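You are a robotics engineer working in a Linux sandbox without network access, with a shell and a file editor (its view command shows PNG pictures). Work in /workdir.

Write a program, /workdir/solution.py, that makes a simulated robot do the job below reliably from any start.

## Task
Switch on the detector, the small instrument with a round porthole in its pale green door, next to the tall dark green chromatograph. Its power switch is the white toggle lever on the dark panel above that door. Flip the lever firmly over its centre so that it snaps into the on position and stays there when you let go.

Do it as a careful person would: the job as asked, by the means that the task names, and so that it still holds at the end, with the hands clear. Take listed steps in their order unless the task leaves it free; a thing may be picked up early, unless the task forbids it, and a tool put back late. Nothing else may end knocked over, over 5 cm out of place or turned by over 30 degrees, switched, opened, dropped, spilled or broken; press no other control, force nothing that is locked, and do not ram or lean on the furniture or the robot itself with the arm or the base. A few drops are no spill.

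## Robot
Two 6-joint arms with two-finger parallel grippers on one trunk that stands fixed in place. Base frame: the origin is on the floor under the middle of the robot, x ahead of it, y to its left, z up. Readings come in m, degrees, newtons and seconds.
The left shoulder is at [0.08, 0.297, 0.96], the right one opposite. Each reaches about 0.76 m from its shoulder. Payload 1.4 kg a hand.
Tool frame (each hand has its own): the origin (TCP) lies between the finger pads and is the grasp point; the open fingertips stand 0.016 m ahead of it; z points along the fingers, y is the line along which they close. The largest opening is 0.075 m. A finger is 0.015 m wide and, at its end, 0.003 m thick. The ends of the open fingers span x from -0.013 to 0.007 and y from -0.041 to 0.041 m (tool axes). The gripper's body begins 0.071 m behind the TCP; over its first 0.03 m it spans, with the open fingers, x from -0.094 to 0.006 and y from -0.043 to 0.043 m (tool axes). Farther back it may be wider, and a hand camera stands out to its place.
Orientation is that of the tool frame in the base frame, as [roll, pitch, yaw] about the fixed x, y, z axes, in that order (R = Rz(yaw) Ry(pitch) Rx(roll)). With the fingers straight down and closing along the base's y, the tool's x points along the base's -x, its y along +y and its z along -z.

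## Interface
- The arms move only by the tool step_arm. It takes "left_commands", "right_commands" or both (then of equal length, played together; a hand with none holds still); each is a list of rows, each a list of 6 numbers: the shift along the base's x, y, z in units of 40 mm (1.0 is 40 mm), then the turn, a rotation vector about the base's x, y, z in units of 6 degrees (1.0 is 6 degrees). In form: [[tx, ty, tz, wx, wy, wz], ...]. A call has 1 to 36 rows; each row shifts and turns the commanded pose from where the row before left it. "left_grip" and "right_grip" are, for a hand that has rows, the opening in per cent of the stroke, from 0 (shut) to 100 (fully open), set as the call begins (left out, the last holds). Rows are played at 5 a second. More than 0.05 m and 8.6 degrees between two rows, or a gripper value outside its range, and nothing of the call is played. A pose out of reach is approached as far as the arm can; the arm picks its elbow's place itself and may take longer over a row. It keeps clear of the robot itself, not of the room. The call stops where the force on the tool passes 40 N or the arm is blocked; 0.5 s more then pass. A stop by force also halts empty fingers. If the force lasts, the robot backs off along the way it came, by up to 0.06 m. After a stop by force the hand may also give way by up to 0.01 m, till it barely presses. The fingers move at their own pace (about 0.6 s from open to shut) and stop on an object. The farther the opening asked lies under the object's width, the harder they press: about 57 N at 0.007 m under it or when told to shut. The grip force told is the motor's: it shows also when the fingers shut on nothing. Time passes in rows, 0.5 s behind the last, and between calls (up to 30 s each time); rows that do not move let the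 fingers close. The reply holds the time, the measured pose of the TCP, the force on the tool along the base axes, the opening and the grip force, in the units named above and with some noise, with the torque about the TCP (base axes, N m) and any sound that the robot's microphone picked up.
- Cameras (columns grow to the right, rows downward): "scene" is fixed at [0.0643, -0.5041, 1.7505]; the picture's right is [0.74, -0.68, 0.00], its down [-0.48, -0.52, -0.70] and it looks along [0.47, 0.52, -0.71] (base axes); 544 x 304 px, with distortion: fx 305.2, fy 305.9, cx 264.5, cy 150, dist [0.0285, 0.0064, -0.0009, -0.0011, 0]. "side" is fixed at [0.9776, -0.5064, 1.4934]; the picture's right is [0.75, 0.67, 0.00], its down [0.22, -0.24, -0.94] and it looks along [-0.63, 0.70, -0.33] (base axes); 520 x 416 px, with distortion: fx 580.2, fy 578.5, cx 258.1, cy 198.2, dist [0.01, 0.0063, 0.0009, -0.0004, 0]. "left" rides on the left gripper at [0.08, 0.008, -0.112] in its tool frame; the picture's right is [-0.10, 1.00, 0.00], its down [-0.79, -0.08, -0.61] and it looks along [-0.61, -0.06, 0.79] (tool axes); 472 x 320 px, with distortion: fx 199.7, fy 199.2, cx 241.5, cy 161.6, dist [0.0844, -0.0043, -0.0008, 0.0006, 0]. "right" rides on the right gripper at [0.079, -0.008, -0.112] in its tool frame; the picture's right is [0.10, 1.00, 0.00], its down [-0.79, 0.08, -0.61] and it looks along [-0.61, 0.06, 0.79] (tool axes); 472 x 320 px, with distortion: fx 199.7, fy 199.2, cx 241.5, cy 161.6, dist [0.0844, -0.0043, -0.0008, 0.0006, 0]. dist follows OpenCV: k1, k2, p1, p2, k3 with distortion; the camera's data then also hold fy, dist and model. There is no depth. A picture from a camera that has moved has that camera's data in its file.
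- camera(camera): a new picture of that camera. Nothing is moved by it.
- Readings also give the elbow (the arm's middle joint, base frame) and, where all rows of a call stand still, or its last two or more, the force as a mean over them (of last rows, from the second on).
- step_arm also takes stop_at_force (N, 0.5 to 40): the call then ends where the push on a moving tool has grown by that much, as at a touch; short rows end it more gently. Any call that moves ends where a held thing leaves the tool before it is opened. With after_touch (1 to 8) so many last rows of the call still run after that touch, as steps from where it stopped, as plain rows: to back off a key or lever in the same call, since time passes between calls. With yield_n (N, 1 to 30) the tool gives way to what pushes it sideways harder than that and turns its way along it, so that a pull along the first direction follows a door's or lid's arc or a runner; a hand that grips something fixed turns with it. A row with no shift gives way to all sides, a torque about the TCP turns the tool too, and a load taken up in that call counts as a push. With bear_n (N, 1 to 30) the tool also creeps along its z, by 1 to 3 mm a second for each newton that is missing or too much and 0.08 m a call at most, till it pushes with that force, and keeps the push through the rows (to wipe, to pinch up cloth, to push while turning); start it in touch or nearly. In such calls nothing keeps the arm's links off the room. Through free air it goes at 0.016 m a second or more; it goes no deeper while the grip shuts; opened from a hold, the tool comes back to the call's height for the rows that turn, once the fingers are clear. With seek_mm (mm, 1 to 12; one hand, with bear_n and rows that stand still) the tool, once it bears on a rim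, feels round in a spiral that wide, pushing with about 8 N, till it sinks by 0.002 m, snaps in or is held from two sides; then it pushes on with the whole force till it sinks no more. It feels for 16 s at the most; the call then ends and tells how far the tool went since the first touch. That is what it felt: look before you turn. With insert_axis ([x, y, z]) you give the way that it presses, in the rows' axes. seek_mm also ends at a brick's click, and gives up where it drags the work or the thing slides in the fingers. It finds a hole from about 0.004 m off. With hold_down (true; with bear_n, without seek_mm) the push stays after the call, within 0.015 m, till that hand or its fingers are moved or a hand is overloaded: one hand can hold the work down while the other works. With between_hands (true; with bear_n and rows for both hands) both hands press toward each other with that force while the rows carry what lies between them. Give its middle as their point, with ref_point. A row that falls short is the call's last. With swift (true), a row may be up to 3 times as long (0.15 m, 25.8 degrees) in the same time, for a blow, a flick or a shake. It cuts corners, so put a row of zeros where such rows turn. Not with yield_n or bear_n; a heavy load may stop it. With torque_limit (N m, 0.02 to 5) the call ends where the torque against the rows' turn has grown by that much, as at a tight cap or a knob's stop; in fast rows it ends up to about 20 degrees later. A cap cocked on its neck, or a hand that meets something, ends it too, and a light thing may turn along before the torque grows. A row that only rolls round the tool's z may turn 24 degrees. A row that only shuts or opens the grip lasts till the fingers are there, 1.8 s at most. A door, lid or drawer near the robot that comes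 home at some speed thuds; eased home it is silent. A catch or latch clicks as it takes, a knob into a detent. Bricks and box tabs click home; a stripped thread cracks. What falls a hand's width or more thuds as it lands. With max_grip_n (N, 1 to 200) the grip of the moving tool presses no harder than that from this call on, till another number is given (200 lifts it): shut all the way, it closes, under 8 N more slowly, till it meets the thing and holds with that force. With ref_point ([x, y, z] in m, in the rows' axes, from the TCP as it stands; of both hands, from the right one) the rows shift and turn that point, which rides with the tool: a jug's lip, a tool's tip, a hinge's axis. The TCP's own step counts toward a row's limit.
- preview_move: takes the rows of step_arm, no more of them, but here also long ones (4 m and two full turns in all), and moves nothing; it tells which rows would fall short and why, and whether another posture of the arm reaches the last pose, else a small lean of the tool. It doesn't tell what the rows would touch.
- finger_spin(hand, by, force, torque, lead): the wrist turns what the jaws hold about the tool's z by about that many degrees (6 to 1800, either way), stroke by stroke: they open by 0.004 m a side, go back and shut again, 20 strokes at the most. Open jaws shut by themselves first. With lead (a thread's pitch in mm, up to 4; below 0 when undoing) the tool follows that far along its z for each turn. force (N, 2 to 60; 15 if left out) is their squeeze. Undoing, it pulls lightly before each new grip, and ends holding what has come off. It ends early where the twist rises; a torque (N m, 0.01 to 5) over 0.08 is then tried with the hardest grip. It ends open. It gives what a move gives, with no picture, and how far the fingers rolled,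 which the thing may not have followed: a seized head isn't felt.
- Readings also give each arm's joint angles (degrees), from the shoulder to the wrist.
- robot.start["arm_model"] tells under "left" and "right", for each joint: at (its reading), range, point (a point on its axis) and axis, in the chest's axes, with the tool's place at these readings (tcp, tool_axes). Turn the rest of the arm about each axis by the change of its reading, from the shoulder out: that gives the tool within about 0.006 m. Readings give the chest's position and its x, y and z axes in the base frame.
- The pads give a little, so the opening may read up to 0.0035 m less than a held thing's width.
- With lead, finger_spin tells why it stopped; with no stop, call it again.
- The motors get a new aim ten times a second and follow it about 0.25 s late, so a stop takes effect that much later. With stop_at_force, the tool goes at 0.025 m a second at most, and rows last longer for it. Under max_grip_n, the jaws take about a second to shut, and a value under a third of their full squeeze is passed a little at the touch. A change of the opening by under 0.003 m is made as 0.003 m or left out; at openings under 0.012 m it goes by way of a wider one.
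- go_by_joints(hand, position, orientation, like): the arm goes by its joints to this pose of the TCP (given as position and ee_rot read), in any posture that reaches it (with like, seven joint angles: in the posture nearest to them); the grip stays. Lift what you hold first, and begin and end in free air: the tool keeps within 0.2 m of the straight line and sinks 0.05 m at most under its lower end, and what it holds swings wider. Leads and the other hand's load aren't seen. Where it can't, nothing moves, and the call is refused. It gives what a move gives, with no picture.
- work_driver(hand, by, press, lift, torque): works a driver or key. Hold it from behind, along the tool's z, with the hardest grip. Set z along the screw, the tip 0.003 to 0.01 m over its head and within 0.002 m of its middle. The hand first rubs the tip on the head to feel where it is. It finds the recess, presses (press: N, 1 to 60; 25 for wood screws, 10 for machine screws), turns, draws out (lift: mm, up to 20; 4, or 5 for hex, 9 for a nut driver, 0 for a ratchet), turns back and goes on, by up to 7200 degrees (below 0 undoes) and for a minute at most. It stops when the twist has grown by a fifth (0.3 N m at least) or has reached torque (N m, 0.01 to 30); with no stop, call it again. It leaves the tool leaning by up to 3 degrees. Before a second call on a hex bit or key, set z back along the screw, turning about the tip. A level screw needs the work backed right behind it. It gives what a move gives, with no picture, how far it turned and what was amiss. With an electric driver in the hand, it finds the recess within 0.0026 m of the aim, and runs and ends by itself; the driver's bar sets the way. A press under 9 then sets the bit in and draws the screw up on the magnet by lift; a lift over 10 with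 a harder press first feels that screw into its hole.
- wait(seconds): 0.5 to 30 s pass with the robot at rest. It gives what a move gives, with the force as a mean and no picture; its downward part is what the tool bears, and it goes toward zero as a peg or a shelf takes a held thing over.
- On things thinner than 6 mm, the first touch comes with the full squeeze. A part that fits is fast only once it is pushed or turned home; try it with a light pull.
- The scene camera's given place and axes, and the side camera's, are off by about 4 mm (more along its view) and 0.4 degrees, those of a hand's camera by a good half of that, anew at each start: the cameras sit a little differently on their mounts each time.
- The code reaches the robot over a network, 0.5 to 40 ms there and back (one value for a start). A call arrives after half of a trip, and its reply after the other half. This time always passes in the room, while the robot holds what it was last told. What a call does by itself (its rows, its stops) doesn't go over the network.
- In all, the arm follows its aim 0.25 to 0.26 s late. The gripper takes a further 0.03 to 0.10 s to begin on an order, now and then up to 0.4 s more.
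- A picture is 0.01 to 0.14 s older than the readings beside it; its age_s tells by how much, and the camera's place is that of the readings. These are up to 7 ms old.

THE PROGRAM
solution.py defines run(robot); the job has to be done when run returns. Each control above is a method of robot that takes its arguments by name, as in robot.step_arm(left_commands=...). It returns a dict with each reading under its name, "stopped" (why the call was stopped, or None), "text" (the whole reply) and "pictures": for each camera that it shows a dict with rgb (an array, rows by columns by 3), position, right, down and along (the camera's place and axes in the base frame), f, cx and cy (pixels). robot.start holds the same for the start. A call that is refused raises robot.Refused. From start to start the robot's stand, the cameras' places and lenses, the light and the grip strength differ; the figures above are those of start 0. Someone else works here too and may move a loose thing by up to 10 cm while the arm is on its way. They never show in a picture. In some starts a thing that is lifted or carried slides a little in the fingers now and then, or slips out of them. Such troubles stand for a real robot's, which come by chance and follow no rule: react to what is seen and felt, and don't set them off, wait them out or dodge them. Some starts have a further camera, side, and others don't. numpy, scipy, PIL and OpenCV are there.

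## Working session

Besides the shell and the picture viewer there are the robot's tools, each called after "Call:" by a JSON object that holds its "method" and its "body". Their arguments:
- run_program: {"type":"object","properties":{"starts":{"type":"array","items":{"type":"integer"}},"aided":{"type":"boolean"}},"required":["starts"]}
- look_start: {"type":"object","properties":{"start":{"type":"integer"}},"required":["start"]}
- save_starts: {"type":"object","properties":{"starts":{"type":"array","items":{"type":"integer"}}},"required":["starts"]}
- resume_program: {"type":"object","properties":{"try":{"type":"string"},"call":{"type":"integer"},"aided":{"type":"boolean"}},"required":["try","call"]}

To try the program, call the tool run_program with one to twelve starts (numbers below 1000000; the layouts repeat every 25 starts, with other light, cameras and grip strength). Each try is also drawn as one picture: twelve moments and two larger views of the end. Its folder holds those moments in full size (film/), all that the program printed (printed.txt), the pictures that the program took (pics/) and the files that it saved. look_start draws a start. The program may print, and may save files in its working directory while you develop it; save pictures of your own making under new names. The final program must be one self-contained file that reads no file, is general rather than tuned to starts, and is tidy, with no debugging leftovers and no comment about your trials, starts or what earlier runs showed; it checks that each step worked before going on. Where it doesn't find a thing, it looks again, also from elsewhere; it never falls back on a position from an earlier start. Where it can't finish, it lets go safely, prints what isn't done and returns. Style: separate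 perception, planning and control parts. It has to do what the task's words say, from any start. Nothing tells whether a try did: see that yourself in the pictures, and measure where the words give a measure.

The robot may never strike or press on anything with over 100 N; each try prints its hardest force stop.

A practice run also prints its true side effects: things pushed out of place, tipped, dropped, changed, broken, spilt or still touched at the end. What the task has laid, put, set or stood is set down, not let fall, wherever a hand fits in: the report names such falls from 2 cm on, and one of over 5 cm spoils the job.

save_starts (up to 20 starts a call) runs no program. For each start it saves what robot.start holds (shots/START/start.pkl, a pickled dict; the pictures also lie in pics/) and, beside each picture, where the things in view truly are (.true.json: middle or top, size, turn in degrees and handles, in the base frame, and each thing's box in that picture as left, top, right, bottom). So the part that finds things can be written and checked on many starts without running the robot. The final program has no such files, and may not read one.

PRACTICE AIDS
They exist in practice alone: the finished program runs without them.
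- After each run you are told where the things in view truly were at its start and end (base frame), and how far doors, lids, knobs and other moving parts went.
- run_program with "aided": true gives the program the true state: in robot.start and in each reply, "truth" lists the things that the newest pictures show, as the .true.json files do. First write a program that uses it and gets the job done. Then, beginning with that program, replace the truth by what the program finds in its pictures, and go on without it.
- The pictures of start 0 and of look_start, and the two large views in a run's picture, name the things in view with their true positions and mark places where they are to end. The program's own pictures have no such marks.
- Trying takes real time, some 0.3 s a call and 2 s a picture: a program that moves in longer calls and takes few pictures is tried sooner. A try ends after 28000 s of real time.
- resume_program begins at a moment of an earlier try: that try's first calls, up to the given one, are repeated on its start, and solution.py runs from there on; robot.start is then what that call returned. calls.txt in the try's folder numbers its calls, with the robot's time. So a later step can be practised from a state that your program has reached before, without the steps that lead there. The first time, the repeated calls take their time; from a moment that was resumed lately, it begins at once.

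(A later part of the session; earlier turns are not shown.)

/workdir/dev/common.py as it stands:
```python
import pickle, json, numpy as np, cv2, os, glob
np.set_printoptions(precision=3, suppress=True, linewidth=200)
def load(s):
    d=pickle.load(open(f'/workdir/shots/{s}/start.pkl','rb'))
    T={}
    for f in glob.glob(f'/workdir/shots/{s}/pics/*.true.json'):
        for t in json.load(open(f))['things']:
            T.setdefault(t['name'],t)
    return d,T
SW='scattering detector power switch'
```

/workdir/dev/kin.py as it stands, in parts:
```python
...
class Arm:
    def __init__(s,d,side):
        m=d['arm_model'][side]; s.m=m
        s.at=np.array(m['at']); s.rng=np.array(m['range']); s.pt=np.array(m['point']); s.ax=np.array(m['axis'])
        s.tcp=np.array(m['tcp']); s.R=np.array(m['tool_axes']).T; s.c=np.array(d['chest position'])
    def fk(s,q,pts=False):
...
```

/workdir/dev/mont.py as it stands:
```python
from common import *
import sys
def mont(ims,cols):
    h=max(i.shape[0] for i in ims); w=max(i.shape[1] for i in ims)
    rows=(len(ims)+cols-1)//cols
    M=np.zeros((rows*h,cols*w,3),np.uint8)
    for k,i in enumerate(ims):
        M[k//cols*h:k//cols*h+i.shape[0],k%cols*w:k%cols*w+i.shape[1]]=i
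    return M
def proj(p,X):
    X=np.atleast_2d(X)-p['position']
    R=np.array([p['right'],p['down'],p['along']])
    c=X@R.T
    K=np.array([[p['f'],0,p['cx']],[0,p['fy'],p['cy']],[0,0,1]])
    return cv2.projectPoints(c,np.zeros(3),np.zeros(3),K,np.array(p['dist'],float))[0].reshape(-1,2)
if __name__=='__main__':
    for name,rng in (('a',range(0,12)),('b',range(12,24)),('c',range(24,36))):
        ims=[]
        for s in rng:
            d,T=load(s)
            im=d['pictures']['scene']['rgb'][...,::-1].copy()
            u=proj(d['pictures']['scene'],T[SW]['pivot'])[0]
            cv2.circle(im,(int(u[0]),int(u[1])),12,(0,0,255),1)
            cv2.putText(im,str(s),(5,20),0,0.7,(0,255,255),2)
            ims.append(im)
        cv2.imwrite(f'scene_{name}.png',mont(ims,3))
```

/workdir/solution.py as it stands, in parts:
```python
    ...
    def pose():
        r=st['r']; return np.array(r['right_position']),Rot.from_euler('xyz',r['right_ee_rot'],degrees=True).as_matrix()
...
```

View /workdir/dev/t.png

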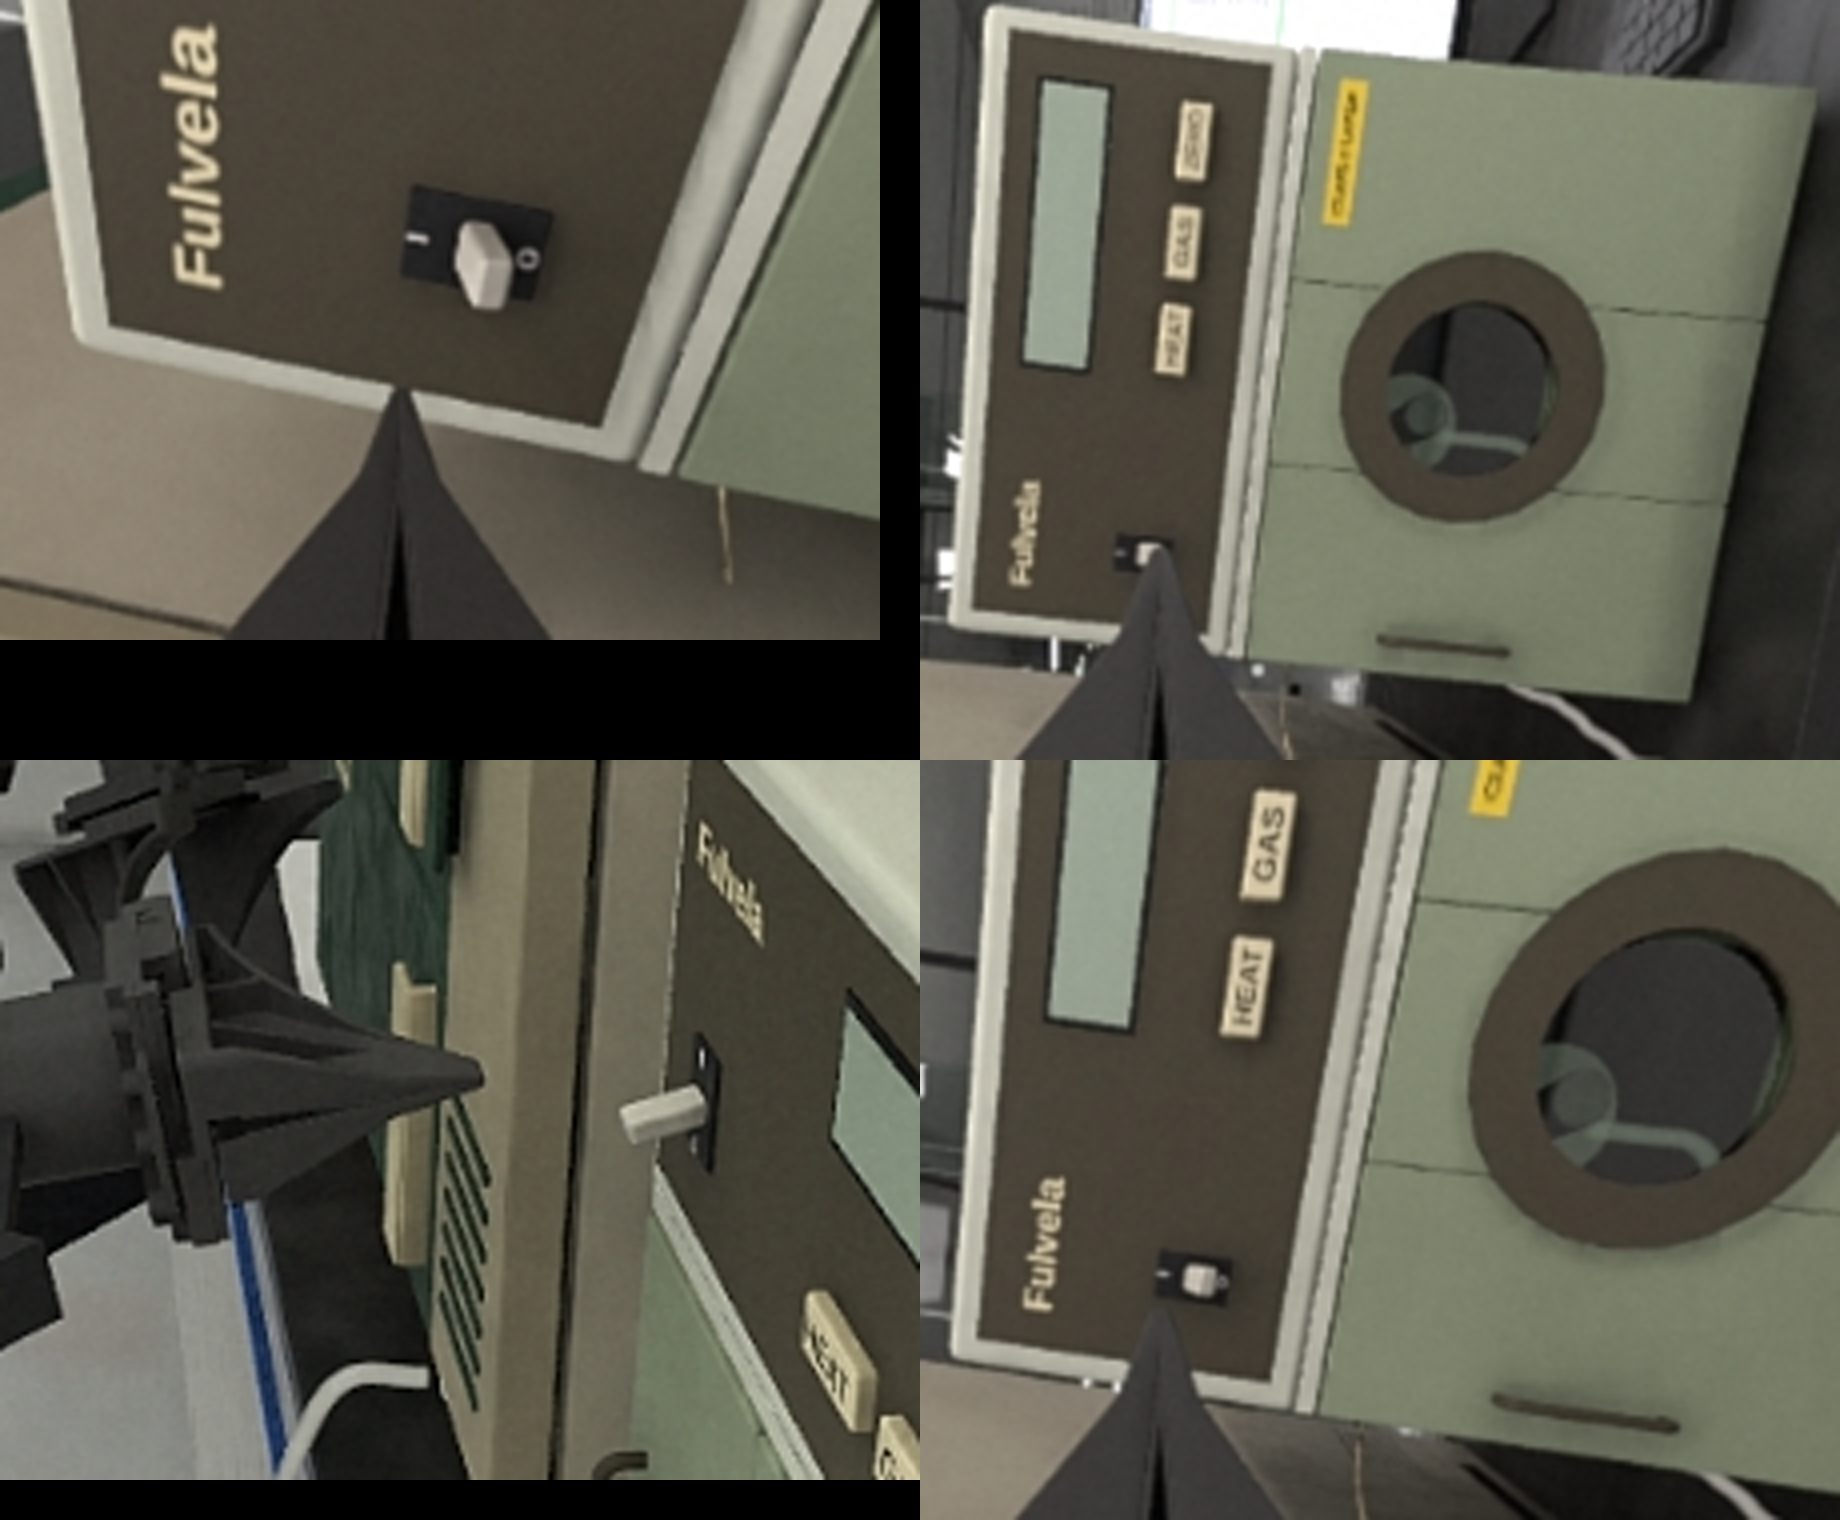

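```bash
cd /workdir/dev; cat > rect.py <<'E'
from common import *
from mont import mont,proj
U=np.array([1,-1,0])/2**.5; V=np.array([0,0,1.]); N=np.cross(U,V)
print(N)
ims=[]
res=0.0006
us=np.arange(-.08,.30,res); vs=np.arange(.13,-.35,-res)
G=np.stack(np.meshgrid(us,vs),-1).reshape(-1,2)
for s in (25,29,34,32,35,8):
    d,T=load(s); p=d['pictures']['side' if s!=8 else 'scene']; piv=np.array(T[SW]['pivot'])
    X=piv+G[:,:1]*U+G[:,1:]*V
    m=proj(p,X).reshape(len(vs),len(us),2).astype(np.float32)
    im=cv2.remap(p['rgb'][...,::-1],m[...,0],m[...,1],cv2.INTER_CUBIC)
    for u in np.arange(-.05,.3,.05): cv2.line(im,(int((u+.08)/res),0),(int((u+.08)/res),12),(0,0,255))
    for v in np.arange(-.3,.13,.05): cv2.line(im,(0,int((.13-v)/res)),(12,int((.13-v)/res)),(0,0,255))
    ims.append(im)
cv2.imwrite('t.png',mont(ims[:3],3))
E
python3 rect.py
```

```text
[-0.707 -0.707  0.   ]
```

View /workdir/dev/t.png

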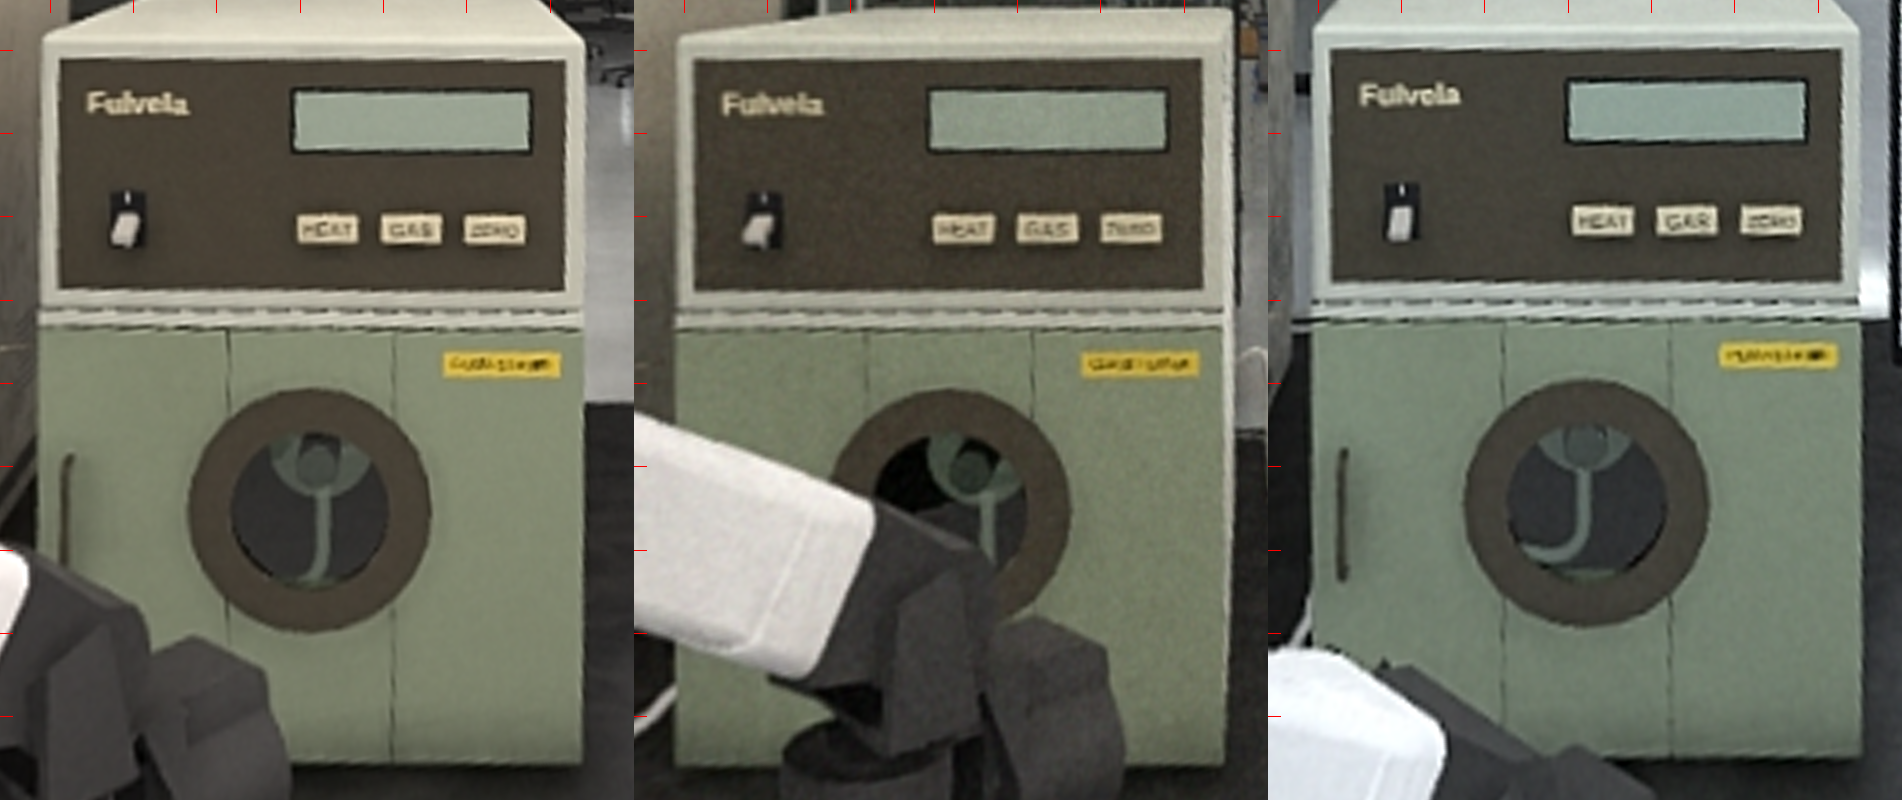

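```bash
cd /workdir/dev; cat > perc.py <<'E'
from dataclasses import dataclass

import cv2
import numpy as np
from scipy.ndimage import map_coordinates
from scipy.optimize import least_squares
from scipy.signal import correlate
from scipy.spatial.transform import Rotation

UP = np.array([0.0, 0.0, 1.0])

CASING = (-0.053, -0.065, 0.273, 0.106)
PANEL = (-0.0415, -0.042, 0.262, 0.0965)
DISPLAY = (0.100, 0.042, 0.240, 0.077)
KEYS = [(x - 0.018, -0.014, x + 0.018, 0.004) for x in (0.12, 0.17, 0.22)]
PLATE = (-0.0105, -0.017, 0.0105, 0.017)
DOOR = (-0.053, -0.325, 0.273, -0.065)
PORTHOLE = (0.11, -0.174, 0.073)
DEPTHS = [0.0, 0.0, 0.0, 0.0]


@dataclass
class Pose:
    """A frame: its axes as the columns of a matrix, and its origin."""
    axes: np.ndarray
    origin: np.ndarray

    def to_base(self, points):
        return np.asarray(points) @ self.axes.T + self.origin

    def to_local(self, points):
        return (np.asarray(points) - self.origin) @ self.axes

    def moved(self, shift, turn=(0, 0, 0)):
        """This frame shifted along and turned (radians) about its own axes."""
        return Pose(self.axes @ Rotation.from_rotvec(turn).as_matrix(), self.to_base(shift))


class View:
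    def __init__(self, picture, hand_outline=None):
        self.pose = Pose(np.array([picture[k] for k in ("right", "down", "along")], float).T,
                         np.array(picture["position"], float))
        self.matrix = np.array([[picture["f"], 0, picture["cx"]],
                                [0, picture.get("fy", picture["f"]), picture["cy"]], [0, 0, 1]], float)
        self.dist = np.array(picture.get("dist", np.zeros(5)), float)
        grey = cv2.cvtColor(np.ascontiguousarray(picture["rgb"]), cv2.COLOR_RGB2GRAY)
        self.grey = cv2.GaussianBlur(grey.astype(np.float32), (0, 0), 0.7)
        self.clear = np.zeros(grey.shape, np.uint8)
        self.clear[2:-2, 2:-2] = 1
        if hand_outline is not None:
            cv2.fillPoly(self.clear, [np.int32(np.round(self.project(hand_outline)))], 0)

    def project(self, points):
        local = self.pose.to_local(points)
        x, y = np.moveaxis(local[..., :2] / np.maximum(local[..., 2:], 1e-3), -1, 0)
        k1, k2, p1, p2, k3 = self.dist
        r2 = np.minimum(x * x + y * y, 4.0)
        radial = 1 + r2 * (k1 + r2 * (k2 + r2 * k3))
        bent = np.stack([x * radial + 2 * p1 * x * y + p2 * (r2 + 2 * x * x),
                         y * radial + 2 * p2 * x * y + p1 * (r2 + 2 * y * y)], -1)
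        return bent * np.diag(self.matrix)[:2] + self.matrix[:2, 2]

    def brightness(self, pixels):
        return map_coordinates(self.grey, [pixels[..., 1], pixels[..., 0]], order=1, mode="nearest")

    def shows(self, pixels):
        return map_coordinates(self.clear, [pixels[..., 1], pixels[..., 0]], order=0) > 0


def corners(box):
    left, bottom, right, top = box
    return np.array([[left, bottom, 0], [right, bottom, 0], [right, top, 0], [left, top, 0]], float)


def box_edges(box, bright_outside, spacing, counts=None):
    points, ways = [], []
    ends = corners(box)
    for i, (start, end) in enumerate(zip(ends, np.roll(ends, -1, axis=0))):
        length = np.linalg.norm(end - start)
        way = (end - start) / length
        n = int(length / spacing) if counts is None else counts[i]
        for s in np.linspace(0.003, length - 0.003, n):
            points.append(start + s * way)
            ways.append(way if bright_outside else -way)
    return np.array(points), np.array(ways)


def model_edges(panel=None, display=None, plate=None, porthole=None, depths=None):
    panel = PANEL if panel is None else panel
    display = DISPLAY if display is None else display
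    plate = PLATE if plate is None else plate
    x, y, radius = PORTHOLE if porthole is None else porthole
    depths = DEPTHS if depths is None else depths
    a = np.linspace(0, 2 * np.pi, 60, endpoint=False)
    ring = (np.c_[x + radius * np.cos(a), y + radius * np.sin(a), 0 * a], np.c_[-np.sin(a), np.cos(a), 0 * a])
    parts = [box_edges(panel, True, 0.004, (75, 34, 75, 34)), box_edges(display, False, 0.006, (23, 5, 23, 5)), box_edges(plate, True, 0.003, (6, 10, 6, 10)), ring]
    return np.vstack([p + [0, 0, d] for (p, _), d in zip(parts, depths)]), np.vstack([w for _, w in parts])


def edge_matches(view, front, reach):
    points, ways = model_edges()
    pixels = view.project(front.to_base(points))
    along = view.project(front.to_base(points + 0.001 * ways)) - pixels
    along /= np.maximum(np.linalg.norm(along, axis=1, keepdims=True), 1e-9)
    across = np.c_[-along[:, 1], along[:, 0]]
    offsets = np.arange(-reach - 1, reach + 1.01, 0.5)
    lines = pixels[:, None] + offsets[:, None] * across[:, None]
    profile = sum(view.brightness(lines + s * along[:, None]) for s in (-1, 0, 1)) / 3
    slope = (profile[:, 2:] - profile[:, :-2]) * view.shows(lines[:, 1:-1])
    offsets = offsets[1:-1]
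    best = 1 + np.argmax((slope * np.exp(-0.5 * (offsets / reach) ** 2))[:, 1:-1], axis=1)
    before, peak, after = (slope[np.arange(len(slope)), best + k] for k in (-1, 0, 1))
    offset = offsets[best] + 0.5 * np.clip(0.5 * (after - before) / np.maximum(2 * peak - before - after, 1e-6), -1, 1)
    found = pixels + offset[:, None] * across
    good = (peak > 3) & view.shows(pixels) & view.shows(found + 1.5 * across) & view.shows(found - 1.5 * across)
    return points[good], found[good], across[good], good


def fit_edges(view, front, reaches=(8, 5, 3, 2)):
    for reach in reaches:
        points, found, across, _ = edge_matches(view, front, reach)
        if len(points) < 40:
            return None, 0

        def misfit(step):
            pixels = view.project(front.moved(step[:3], step[3:]).to_base(points))
            return np.r_[np.sum((pixels - found) * across, axis=1), step[:3] / 0.03, step[3:] / 0.1]

        fit = least_squares(misfit, np.zeros(6), loss="cauchy", f_scale=reach / 5, x_scale=[0.01] * 3 + [0.05] * 3,
                            max_nfev=30)
        front = front.moved(fit.x[:3], fit.x[3:])
    expected = view.shows(view.project(front.to_base(model_edges()[0]))).sum()
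    return front, np.sum(np.abs(fit.fun[:-6]) < 0.8) / max(expected, 1)


CELL = 0.003


def plane_grid(margin):
    xs = np.arange(CASING[0] - margin, CASING[2] + margin, CELL)
    ys = np.arange(DOOR[1] - margin, CASING[3] + margin, CELL)
    x, y = np.meshgrid(xs, ys)
    return np.stack([x, y, 0 * x], -1)


def painted_front():
    x, y, _ = np.moveaxis(plane_grid(0), -1, 0)
    shade = np.zeros(x.shape, np.float32)
    for (left, bottom, right, top), value in [(CASING, 0.72), (DOOR, 0.55), (PANEL, 0.26), (DISPLAY, 0.66),
                                              (PLATE, 0.26)] + [(key, 0.7) for key in KEYS]:
        shade[(x >= left) & (x <= right) & (y >= bottom) & (y <= top)] = value
    shade[np.hypot(x - PORTHOLE[0], y - PORTHOLE[1]) < PORTHOLE[2]] = 0.26
    return cv2.GaussianBlur(shade, (0, 0), 0.8)


def match_pattern(view, front, cells):
    model = painted_front().astype(float)
    pixels = view.project(front.to_base(plane_grid(cells * CELL)))
    seen = view.shows(pixels).astype(float)
    grey = view.brightness(pixels) * seen
    ones = np.ones_like(model)
    n, g, gg, m, mm, gm = (correlate(a, b, "valid", "fft") for a, b in (
        (seen, ones), (grey, ones), (grey ** 2, ones), (seen, model), (seen, model ** 2), (grey, model)))
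    n = np.maximum(n, 1)
    score = (gm - g * m / n) / np.sqrt(np.maximum((gg - g * g / n) * (mm - m * m / n), 1e-3))
    score[n < max(0.1 * model.size, 0.5 * n.max())] = 0
    row, column = np.unravel_index(np.argmax(score), score.shape)
    return front.moved([(column - cells) * CELL, (row - cells) * CELL, 0]), score[row, column]


def panel_candidates(view):
    grey = view.grey.astype(np.uint8)
    seen = []
    for level in np.geomspace(30, 190, 14):
        dark = np.uint8((grey < level) & (view.clear > 0))
        contours, tree = cv2.findContours(dark, cv2.RETR_CCOMP, cv2.CHAIN_APPROX_SIMPLE)
        for i, contour in enumerate(contours):
            area = cv2.contourArea(contour)
            if area < 400 or tree[0, i, 3] >= 0 or tree[0, i, 2] < 0:
                continue
            hull = cv2.convexHull(contour)
            quad = cv2.approxPolyDP(hull, 0.03 * cv2.arcLength(hull, True), True).reshape(-1, 2).astype(float)
            if len(quad) != 4 or area < 0.8 * cv2.contourArea(hull):
                continue
            if any(np.abs(np.sort(quad, 0) - np.sort(old, 0)).max() < 2 for old in seen):
                continue
            seen.append(quad)
            if cv2.contourArea(np.float32(quad), True) > 0:
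                quad = quad[::-1]
            for first in range(4):
                _, turns, shifts, _ = cv2.solvePnPGeneric(corners(PANEL), np.roll(quad, first, axis=0).copy(), view.matrix,
                                                          view.dist, flags=cv2.SOLVEPNP_IPPE)
                for turn, shift in zip(turns, shifts):
                    if not np.isfinite(turn).all():
                        continue
                    front = Pose(view.pose.axes @ cv2.Rodrigues(turn)[0], view.pose.to_base(shift.ravel()))
                    if front.axes[2, 1] > np.cos(np.radians(25)):
                        yield front


def confirm(view, guess):
    front, share = fit_edges(view, guess)
    if front is None:
        return None, 0, 0
    return front, share, match_pattern(view, front, 0)[1]


def detect(view):
    out = []
    for c in panel_candidates(view):
        s0 = match_pattern(view, c, 0)[1]
        if s0 > 0.3:
            out.append(confirm(view, c) + (s0,))
    return sorted(out, key=lambda o: -o[1] * o[2])


def hand_outline(tool):
    half = [(0.003, 0.003, 0.019), (0.004, 0.011, -0.015), (0.006, 0.03, -0.05), (0.008, 0.046, -0.068), (0.012, 0.046, -0.085), (-0.02, 0.046, -0.11)]
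    return tool.to_base(half + [(x, -y, z) for x, y, z in half[::-1]])
E
cat > t1.py <<'E'
from common import *
from perc import *
import time
for s in range(40):
    d,T=load(s); piv=np.array(T[SW]['pivot'])
    for c in ('scene','side'):
        t=time.time()
        v=View(d['pictures'][c]); o=detect(v)
        w=v.pose.origin-piv; az=np.degrees(np.arctan2(w@[1,-1,0],w@[-1,-1,0]))
        msg=f'{s} {c} az {az:.0f} r {np.linalg.norm(w):.2f} n={len(o)} t={time.time()-t:.2f} '
        if o and o[0][0] is not None:
            f=o[0][0]; msg+=f'{(f.origin-piv)*1000} yaw {np.degrees(np.arctan2(-f.axes[1,2],-f.axes[0,2])):.1f} tilt {np.degrees(np.arccos(f.axes[2,1])):.1f} {np.array(o[0][1:])}'
        print(msg)
E
python3 t1.py
```

```text
0 scene az -5 r 1.01 n=4 t=0.18 [-5.03  -5.225 -1.061] yaw 45.4 tilt 0.6 [0.926 0.904 0.892]
0 side az 72 r 0.68 n=0 t=0.07 
1 scene az 18 r 0.98 n=3 t=0.14 [-3.909 -1.094  8.468] yaw 45.0 tilt 0.2 [0.959 0.906 0.794]
1 side az 65 r 0.81 n=6 t=0.39 [-1.023 -3.296  2.935] yaw 45.1 tilt nan [0.838 0.88  0.88 ]
2 scene az -82 r 0.97 n=0 t=0.03 
2 side az 80 r 1.07 n=5 t=0.38 [  7.709 -10.244   6.812] yaw 45.2 tilt 0.6 [0.847 0.761 0.745]
3 scene az -9 r 1.37 n=3 t=0.17 [-15.978  -1.264   3.034] yaw 44.9 tilt 0.3 [0.962 0.901 0.89 ]
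3 side az 8 r 1.37 n=6 t=0.37 [-7.436 -7.877 -1.615] yaw 44.9 tilt 0.4 [0.959 0.735 0.711]
4 scene az -74 r 0.95 n=0 t=0.02 
4 side az 81 r 0.74 n=8 t=0.46 [ 5.151 -8.801  1.621] yaw 45.2 tilt 0.6 [0.749 0.752 0.711]
5 scene az 62 r 0.78 n=3 t=0.14 [ 3.396 -3.611 -0.956] yaw 44.7 tilt 0.6 [0.858 0.863 0.784]
5 side az -2 r 1.06 n=5 t=0.28 [-7.307 -1.512  0.568] yaw 45.2 tilt 0.5 [0.913 0.59  0.606]
6 scene az -2 r 0.99 n=3 t=0.15 [-12.663   4.539  -3.635] yaw 45.3 tilt 0.6 [0.943 0.903 0.564]
6 side az 79 r 0.66 n=6 t=0.46 [ 3.72  -5.986  0.754] yaw 45.2 tilt nan [0.817 0.811 0.794]
7 scene az 4 r 1.73 n=3 t=0.13 [-17.049   8.983  12.26 ] yaw 45.2 tilt 0.1 [0.945 0.892 0.814]
7 side az 63 r 0.82 n=2 t=0.17 [ 1.322 -8.97   3.532] yaw 45.0 tilt nan [0.842 0.838 0.863]
8 scene az -3 r 0.97 n=2 t=0.09 [-1.422 -1.39   1.911] yaw 44.9 tilt nan [0.954 0.888 0.908]
8 side az 10 r 1.38 n=16 t=0.90 [-9.867 -7.464 -2.312] yaw 44.6 tilt nan [0.883 0.676 0.617]
9 scene az 10 r 0.96 n=4 t=0.19 [-4.274  2.707 -2.707] yaw 44.8 tilt nan [0.945 0.902 0.719]
9 side az 73 r 0.68 n=2 t=0.20 [  1.655 -10.831   4.019] yaw 45.2 tilt nan [0.833 0.844 0.821]
10 scene az 71 r 0.78 n=0 t=0.01 
10 side az 91 r 1.08 n=3 t=0.22 [-1349.124  1394.351   -84.529] yaw -166.8 tilt 3.5 [0.656 0.486 0.491]
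11 scene az 85 r 0.70 n=2 t=0.11 [-873.105 1890.037 -362.384] yaw 55.1 tilt 21.6 [0.604 0.453 0.436]
11 side az 20 r 1.33 n=12 t=0.63 [-10.165  -4.278   7.327] yaw 45.2 tilt 0.4 [0.962 0.848 0.816]
12 scene az -85 r 1.37 n=1 t=0.11 [-394.697  608.935  410.518] yaw 11.2 tilt 29.7 [0.368 0.319 0.308]
12 side az -10 r 1.08 n=5 t=0.31 [-2.163 -3.741  1.25 ] yaw 44.5 tilt nan [0.907 0.668 0.662]
13 scene az 11 r 0.98 n=2 t=0.09 [-4.808 -3.742 -0.035] yaw 45.2 tilt 0.2 [0.945 0.898 0.72 ]
13 side az 81 r 0.76 n=7 t=0.50 [ 8.413 -5.484  0.482] yaw 45.1 tilt 0.4 [0.844 0.798 0.788]
14 scene az 10 r 1.32 n=3 t=0.14 [-9.722  1.862 -1.495] yaw 44.9 tilt nan [0.943 0.899 0.883]
14 side az -77 r 1.00 n=0 t=0.03 
15 scene az 4 r 0.96 n=2 t=0.10 [-7.601  7.559  8.2  ] yaw 45.0 tilt 0.6 [0.962 0.898 0.918]
15 side az 70 r 0.73 n=7 t=0.38 [  3.424 -10.381   0.906] yaw 45.3 tilt 0.4 [0.801 0.851 0.355]
16 scene az -2 r 1.02 n=2 t=0.10 [-7.48  -6.63   2.378] yaw 44.9 tilt 0.1 [0.951 0.912 0.916]
16 side az 80 r 0.70 n=15 t=0.90 [ 4.089 -9.012  0.616] yaw 45.2 tilt nan [0.746 0.785 0.789]
17 scene az -7 r 1.35 n=2 t=0.10 [-13.242   0.098  12.077] yaw 45.4 tilt 0.6 [0.915 0.895 0.895]
17 side az 82 r 1.46 n=4 t=0.33 [ 11.104 -12.884   1.844] yaw 45.3 tilt nan [0.932 0.788 0.766]
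18 scene az -5 r 1.03 n=4 t=0.18 [-1.869  1.652  1.433] yaw 44.5 tilt nan [0.951 0.911 0.903]
18 side az -82 r 1.35 n=0 t=0.03 
19 scene az -1 r 1.32 n=2 t=0.09 [-8.826  8.226 11.769] yaw 45.2 tilt nan [0.964 0.885 0.905]
19 side az 72 r 0.72 n=6 t=0.32 [ 1.767 -3.474 -0.261] yaw 45.2 tilt 0.4 [0.762 0.832 0.849]
20 scene az -83 r 0.97 n=0 t=0.01 
20 side az 80 r 0.70 n=13 t=0.80 [ 5.704 -8.143  4.243] yaw 45.1 tilt 0.6 [0.724 0.808 0.775]
21 scene az -2 r 1.39 n=2 t=0.09 [-10.656   3.527  -0.694] yaw 45.2 tilt nan [0.959 0.899 0.901]
21 side az 74 r 0.73 n=2 t=0.17 [ 0.719 -0.72  -3.268] yaw 45.1 tilt 0.5 [0.828 0.817 0.808]
22 scene az 3 r 1.00 n=3 t=0.14 [-16.557  -0.099   4.792] yaw 45.6 tilt 0.5 [0.948 0.903 0.816]
22 side az 90 r 1.02 n=12 t=0.64 [-1315.194  1447.117  -410.125] yaw 72.8 tilt 11.8 [0.601 0.499 0.311]
23 scene az -7 r 1.05 n=2 t=0.08 [ 5.031  1.737 -0.888] yaw 44.8 tilt nan [0.948 0.893 0.736]
23 side az 90 r 0.66 n=6 t=0.42 [-552.989  718.284 -427.702] yaw 69.5 tilt 21.6 [0.456 0.471 0.474]
24 scene az -80 r 1.35 n=1 t=0.13 [754.463  72.41  186.726] yaw 35.3 tilt 11.0 [0.377 0.363 0.324]
24 side az 89 r 1.44 n=0 t=0.05 
25 scene az 64 r 0.73 n=0 t=0.02 
25 side az 10 r 1.00 n=12 t=0.76 [-4.906 -0.361 -0.85 ] yaw 45.5 tilt 0.5 [0.967 0.801 0.78 ]
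26 scene az 14 r 0.97 n=4 t=0.17 [-1.807 -0.485  8.711] yaw 44.7 tilt nan [0.962 0.899 0.909]
26 side az -1 r 1.41 n=5 t=0.20 [-6.119 -1.401 -0.374] yaw 44.6 tilt nan [0.893 0.584 0.601]
27 scene az -4 r 1.40 n=2 t=0.08 [-5.992 -3.315  7.009] yaw 44.7 tilt 0.3 [0.962 0.887 0.896]
27 side az 85 r 0.69 n=6 t=0.26 [-386.648  777.788 -254.156] yaw -171.1 tilt 15.9 [0.467 0.479 0.48 ]
28 scene az 85 r 0.66 n=0 t=0.01 
28 side az -10 r 1.43 n=7 t=0.33 [-9.27  -3.991  2.51 ] yaw 44.7 tilt nan [0.902 0.625 0.641]
29 scene az 13 r 1.30 n=2 t=0.09 [-14.088  -4.871 -10.482] yaw 45.2 tilt 0.9 [0.954 0.892 0.844]
29 side az 17 r 1.02 n=6 t=0.34 [-4.514 -3.427 -1.424] yaw 45.1 tilt 0.3 [0.899 0.621 0.645]
30 scene az -79 r 1.35 n=0 t=0.07 
30 side az 76 r 0.72 n=11 t=0.67 [ 0.182 -8.984 -0.072] yaw 45.1 tilt nan [0.768 0.79  0.789]
31 scene az 61 r 0.74 n=0 t=0.02 
31 side az 5 r 1.39 n=7 t=0.40 [-5.203 -4.685  0.536] yaw 45.0 tilt nan [0.913 0.672 0.635]
32 scene az 7 r 0.97 n=2 t=0.09 [-5.692 -2.842 -0.306] yaw 44.9 tilt 0.4 [0.948 0.903 0.889]
32 side az 36 r 0.93 n=5 t=0.36 [ 0.099 -7.938  4.956] yaw 45.6 tilt nan [0.891 0.88  0.749]
33 scene az 17 r 1.69 n=3 t=0.12 [  2.484 -14.403   3.468] yaw 44.7 tilt nan [0.954 0.9   0.805]
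33 side az 74 r 0.72 n=8 t=0.43 [ 3.622 -7.73   3.78 ] yaw 45.2 tilt nan [0.773 0.833 0.823]
34 scene az 82 r 0.69 n=0 t=0.01 
34 side az 6 r 1.01 n=4 t=0.23 [-7.136 -7.605  6.514] yaw 45.0 tilt 0.3 [0.964 0.812 0.823]
35 scene az 71 r 0.78 n=2 t=0.11 [-1428.731  4392.77   -725.311] yaw 70.2 tilt 23.3 [0.549 0.314 0.348]
35 side az 14 r 1.02 n=7 t=0.33 [ 1.867 -4.094 -4.027] yaw 44.8 tilt 0.3 [0.937 0.735 0.347]
36 scene az -1 r 1.04 n=2 t=0.09 [-10.864   1.307   3.587] yaw 45.8 tilt 0.5 [0.954 0.909 0.92 ]
36 side az 71 r 0.74 n=8 t=0.39 [ 11.055 -12.755   3.554] yaw 44.7 tilt nan [0.798 0.864 0.591]
37 scene az -86 r 1.00 n=0 t=0.02 
37 side az 1 r 1.40 n=6 t=0.30 [-8.554 -1.815 -5.039] yaw 44.9 tilt 0.5 [0.91  0.568 0.499]
38 scene az -72 r 0.98 n=0 t=0.02 
38 side az 71 r 1.15 n=10 t=0.54 [ 4.602 -9.495  5.812] yaw 45.1 tilt nan [0.907 0.845 0.795]
39 scene az -2 r 1.02 n=3 t=0.14 [-0.803  2.067 -1.505] yaw 44.9 tilt 0.2 [0.954 0.909 0.802]
39 side az 22 r 1.72 n=3 t=0.16 [-2.819 -9.693 11.608] yaw 45.1 tilt 0.5 [0.956 0.83  0.839]/workdir/dev/t1.py:12: RuntimeWarning: invalid value encountered in arccos
  f=o[0][0]; msg+=f'{(f.origin-piv)*1000} yaw {np.degrees(np.arctan2(-f.axes[1,2],-f.axes[0,2])):.1f} tilt {np.degrees(np.arccos(f.axes[2,1])):.1f} {np.array(o[0][1:])}'
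```

```bash
cd /workdir/dev; cat > t2.py <<'E'
from common import *
from perc import *
from mont import mont
log=pickle.load(open('../runs/003_start0/log.pkl','rb'))
U=np.array([1,-1,0])/2**.5; V=np.array([0,0,1.]); N=np.cross(U,V)
true=Pose(np.c_[U,V,N],np.array([0.699,0.034,1.185]))
ims=[]; front=true; data=[]
for r,c in log:
    if 'right' not in c['pictures']: continue
    tool=Pose(Rotation.from_euler('xyz',r['right_ee_rot'],degrees=True).as_matrix(),np.array(r['right_position']))
    v=View(c['pictures']['right'],hand_outline(tool))
    g,s0=match_pattern(v,front,20)
    front,share,sc=confirm(v,g)
    data.append((v,front))
    tip=tool.to_base([0,0,.016])
    print(f'{s0:.2f} {share:.2f} {sc:.2f} n={len(detect(v))}','tip vis',front.to_local(tip)*1000,'read',true.to_local(tip)*1000,'diff',(front.to_local(tip)-true.to_local(tip))*1000,'rot',np.degrees(Rotation.from_matrix(true.axes.T@front.axes).as_rotvec()))
    im=cv2.resize(c['pictures']['right']['rgb'][...,::-1],None,fx=2,fy=2,interpolation=cv2.INTER_CUBIC)
    for q in v.project(front.to_base(model_edges()[0])): cv2.circle(im,tuple(np.int32((q*2+.5)*8)),8,(0,0,255),-1,cv2.LINE_AA,3)
    cv2.polylines(im,[np.int32(v.project(hand_outline(tool))*2+.5)],True,(0,255,0))
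    ims.append(im[:,160:820])
cv2.imwrite('t.png',mont([ims[i] for i in (0,2,3,5,7,8)],3))
E
python3 t2.py
```

```text
0.81 0.93 0.90 n=0 tip vis [  28.711 -131.801  438.923] read [  32.06  -145.691  437.846] diff [-3.349 13.89   1.077] rot [-1.511 -0.039 -2.83 ]
0.86 0.99 0.91 n=1 tip vis [ 26.957   1.313 419.681] read [ 35.889  -7.112 405.848] diff [-8.932  8.425 13.833] rot [-3.108  0.314 -1.887]
0.86 0.96 0.89 n=8 tip vis [ -4.649  -8.991 317.392] read [  3.76  -20.779 304.711] diff [-8.409 11.788 12.68 ] rot [-2.788  1.064 -1.667]
0.90 0.95 0.89 n=6 tip vis [ -2.336  -4.304 218.587] read [  4.33  -16.256 205.508] diff [-6.666 11.952 13.079] rot [-2.706  0.733 -1.488]
0.89 0.89 0.88 n=2 tip vis [-12.728   3.978 156.655] read [ -2.237 -10.594 144.935] diff [-10.491  14.572  11.719] rot [-1.901  0.963 -1.681]
0.86 0.91 0.84 n=4 tip vis [-12.496   1.466 113.032] read [ -1.016 -12.512 101.766] diff [-11.48   13.977  11.266] rot [-1.792  1.604 -1.705]
0.84 0.87 0.82 n=2 tip vis [-6.266  5.062 84.788] read [ 1.436 -8.735 71.808] diff [-7.702 13.797 12.98 ] rot [-1.588  1.363 -1.639]
0.83 0.84 0.82 n=0 tip vis [-6.385  4.738 65.939] read [ 1.13  -8.363 52.708] diff [-7.515 13.101 13.232] rot [-1.576  1.208 -1.549]
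0.82 0.83 0.78 n=2 tip vis [-10.269   3.857  62.904] read [-0.797 -8.818 51.763] diff [-9.472 12.675 11.141] rot [-1.937  0.956 -1.777]
0.86 0.91 0.83 n=0 tip vis [-14.847  14.867 189.448] read [ -0.789  -0.184 179.726] diff [-14.058  15.051   9.721] rot [-2.029  2.077 -2.064]
```

View /workdir/dev/t.png

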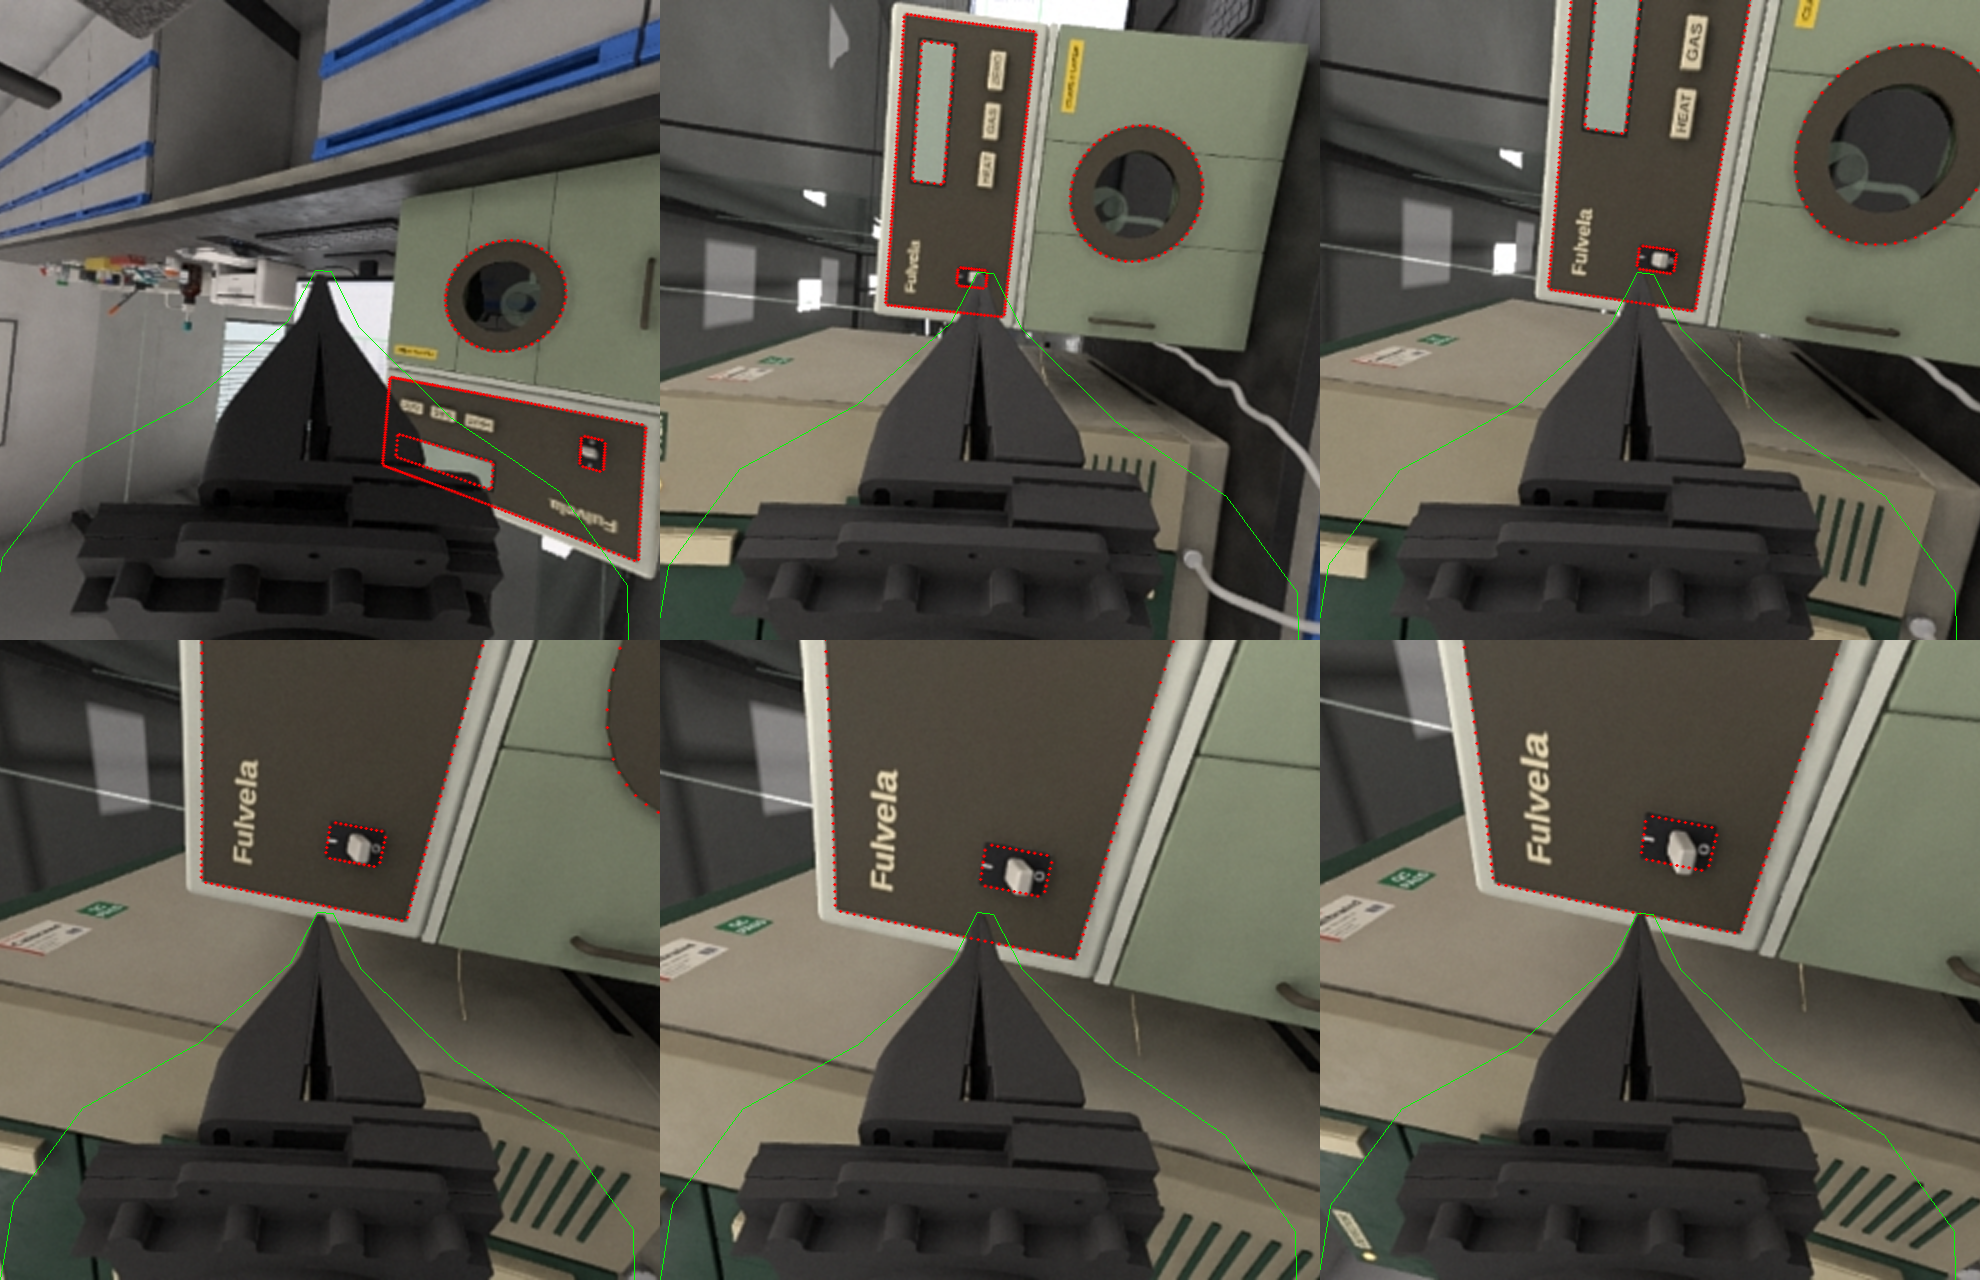

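```bash
cd /workdir/dev; cat > ba.py <<'E'
from common import *
import perc
from perc import *
from scipy.sparse import lil_matrix
log=pickle.load(open('../runs/003_start0/log.pkl','rb'))
U=np.array([1,-1,0])/2**.5; V=np.array([0,0,1.]); N=np.cross(U,V)
true=Pose(np.c_[U,V,N],np.array([0.699,0.034,1.185]))
front=true; data=[]
for r,c in log:
    if 'right' not in c['pictures']: continue
    tool=Pose(Rotation.from_euler('xyz',r['right_ee_rot'],degrees=True).as_matrix(),np.array(r['right_position']))
    v=View(c['pictures']['right'],hand_outline(tool))
    g,s0=match_pattern(v,front,20)
    front,share,sc=confirm(v,g)
    data.append([v,front,None])
for s in range(40):
    d,T=load(s); piv=np.array(T[SW]['pivot'])
    for c in ('scene','side'):
        v=View(d['pictures'][c]); o=detect(v)
        if o and o[0][0] is not None and o[0][1]>.8 and o[0][2]>.7: data.append([v,o[0][0],piv])
print(len(data))
x0=np.r_[PANEL,DISPLAY,0.0105,0.017,PORTHOLE,0,0,0,0,0,0,0]
def unpack(x): return dict(panel=x[:4],display=x[4:8],plate=(-x[8],-x[9],x[8],x[9]),porthole=x[10:13],depths=[0,x[13],x[14],x[15]])
M=[edge_matches(v,f,2) for v,f,_ in data]
nx=len(x0)
def res(x):
    P=model_edges(**unpack(x))[0]; out=[]
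    for k,((v,f,piv),(pts,found,across,good)) in enumerate(zip(data,M)):
        st=x[nx+6*k:nx+6*k+6]; ff=f.moved(st[:3],st[3:])
        e=np.sum((v.project(ff.to_base(P[good]))-found)*across,1)+x[16]*100
        out.append(e*(1 if piv is None else .4))
        out.append(np.zeros(3) if piv is None else (ff.origin-piv-x[17:20])/.006*.3)
    return np.concatenate(out)
n=sum(len(m[0])+3 for m in M); S=lil_matrix((n,nx+6*len(data)),dtype=int); S[:,:nx]=1; i=0
for k,m in enumerate(M):
    S[i:i+len(m[0])+3,nx+6*k:nx+6*k+6]=1; i+=len(m[0])+3
from scipy.optimize._numdiff import approx_derivative
x=np.r_[x0,np.zeros(6*len(data))]
for it in range(8):
    r=res(x); J=approx_derivative(res,x,method='2-point',abs_step=1e-6,sparsity=S).toarray()
    w=1/(1+(r/.5)**2); H=J.T@(J*w[:,None]); H[np.arange(17,20),np.arange(17,20)]+=(0.3/0.001)**2
    g=J.T@(w*r); g[17:20]+=(0.3/0.001)**2*x[17:20]
    x-=np.linalg.solve(H,g)
print({k:np.array(v)*1000 for k,v in unpack(x).items()},x[16]*100,x[17:20]*1000,np.median(abs(res(x))))
print(np.sqrt(np.diag(np.linalg.inv(H)))[:nx]*.3*1000)
E
python3 ba.py
```

```text
52
{'panel': array([-42.559, -42.61 , 263.11 ,  96.968]), 'display': array([100.042,  43.059, 240.267,  77.182]), 'plate': array([-11.213, -16.942,  11.213,  16.942]), 'porthole': array([ 110.293, -174.652,   73.898]), 'depths': array([ 0.   ,  2.412, -0.308, -0.262])} 0.019100629233952195 [-0.429  0.838 -0.087] 0.04189150787216798
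[0.08  0.08  0.32  0.141 0.164 0.103 0.312 0.12  0.044 0.058 0.155 0.235 0.108 0.077 0.097 0.132 0.161 0.734 0.829 0.752]
```

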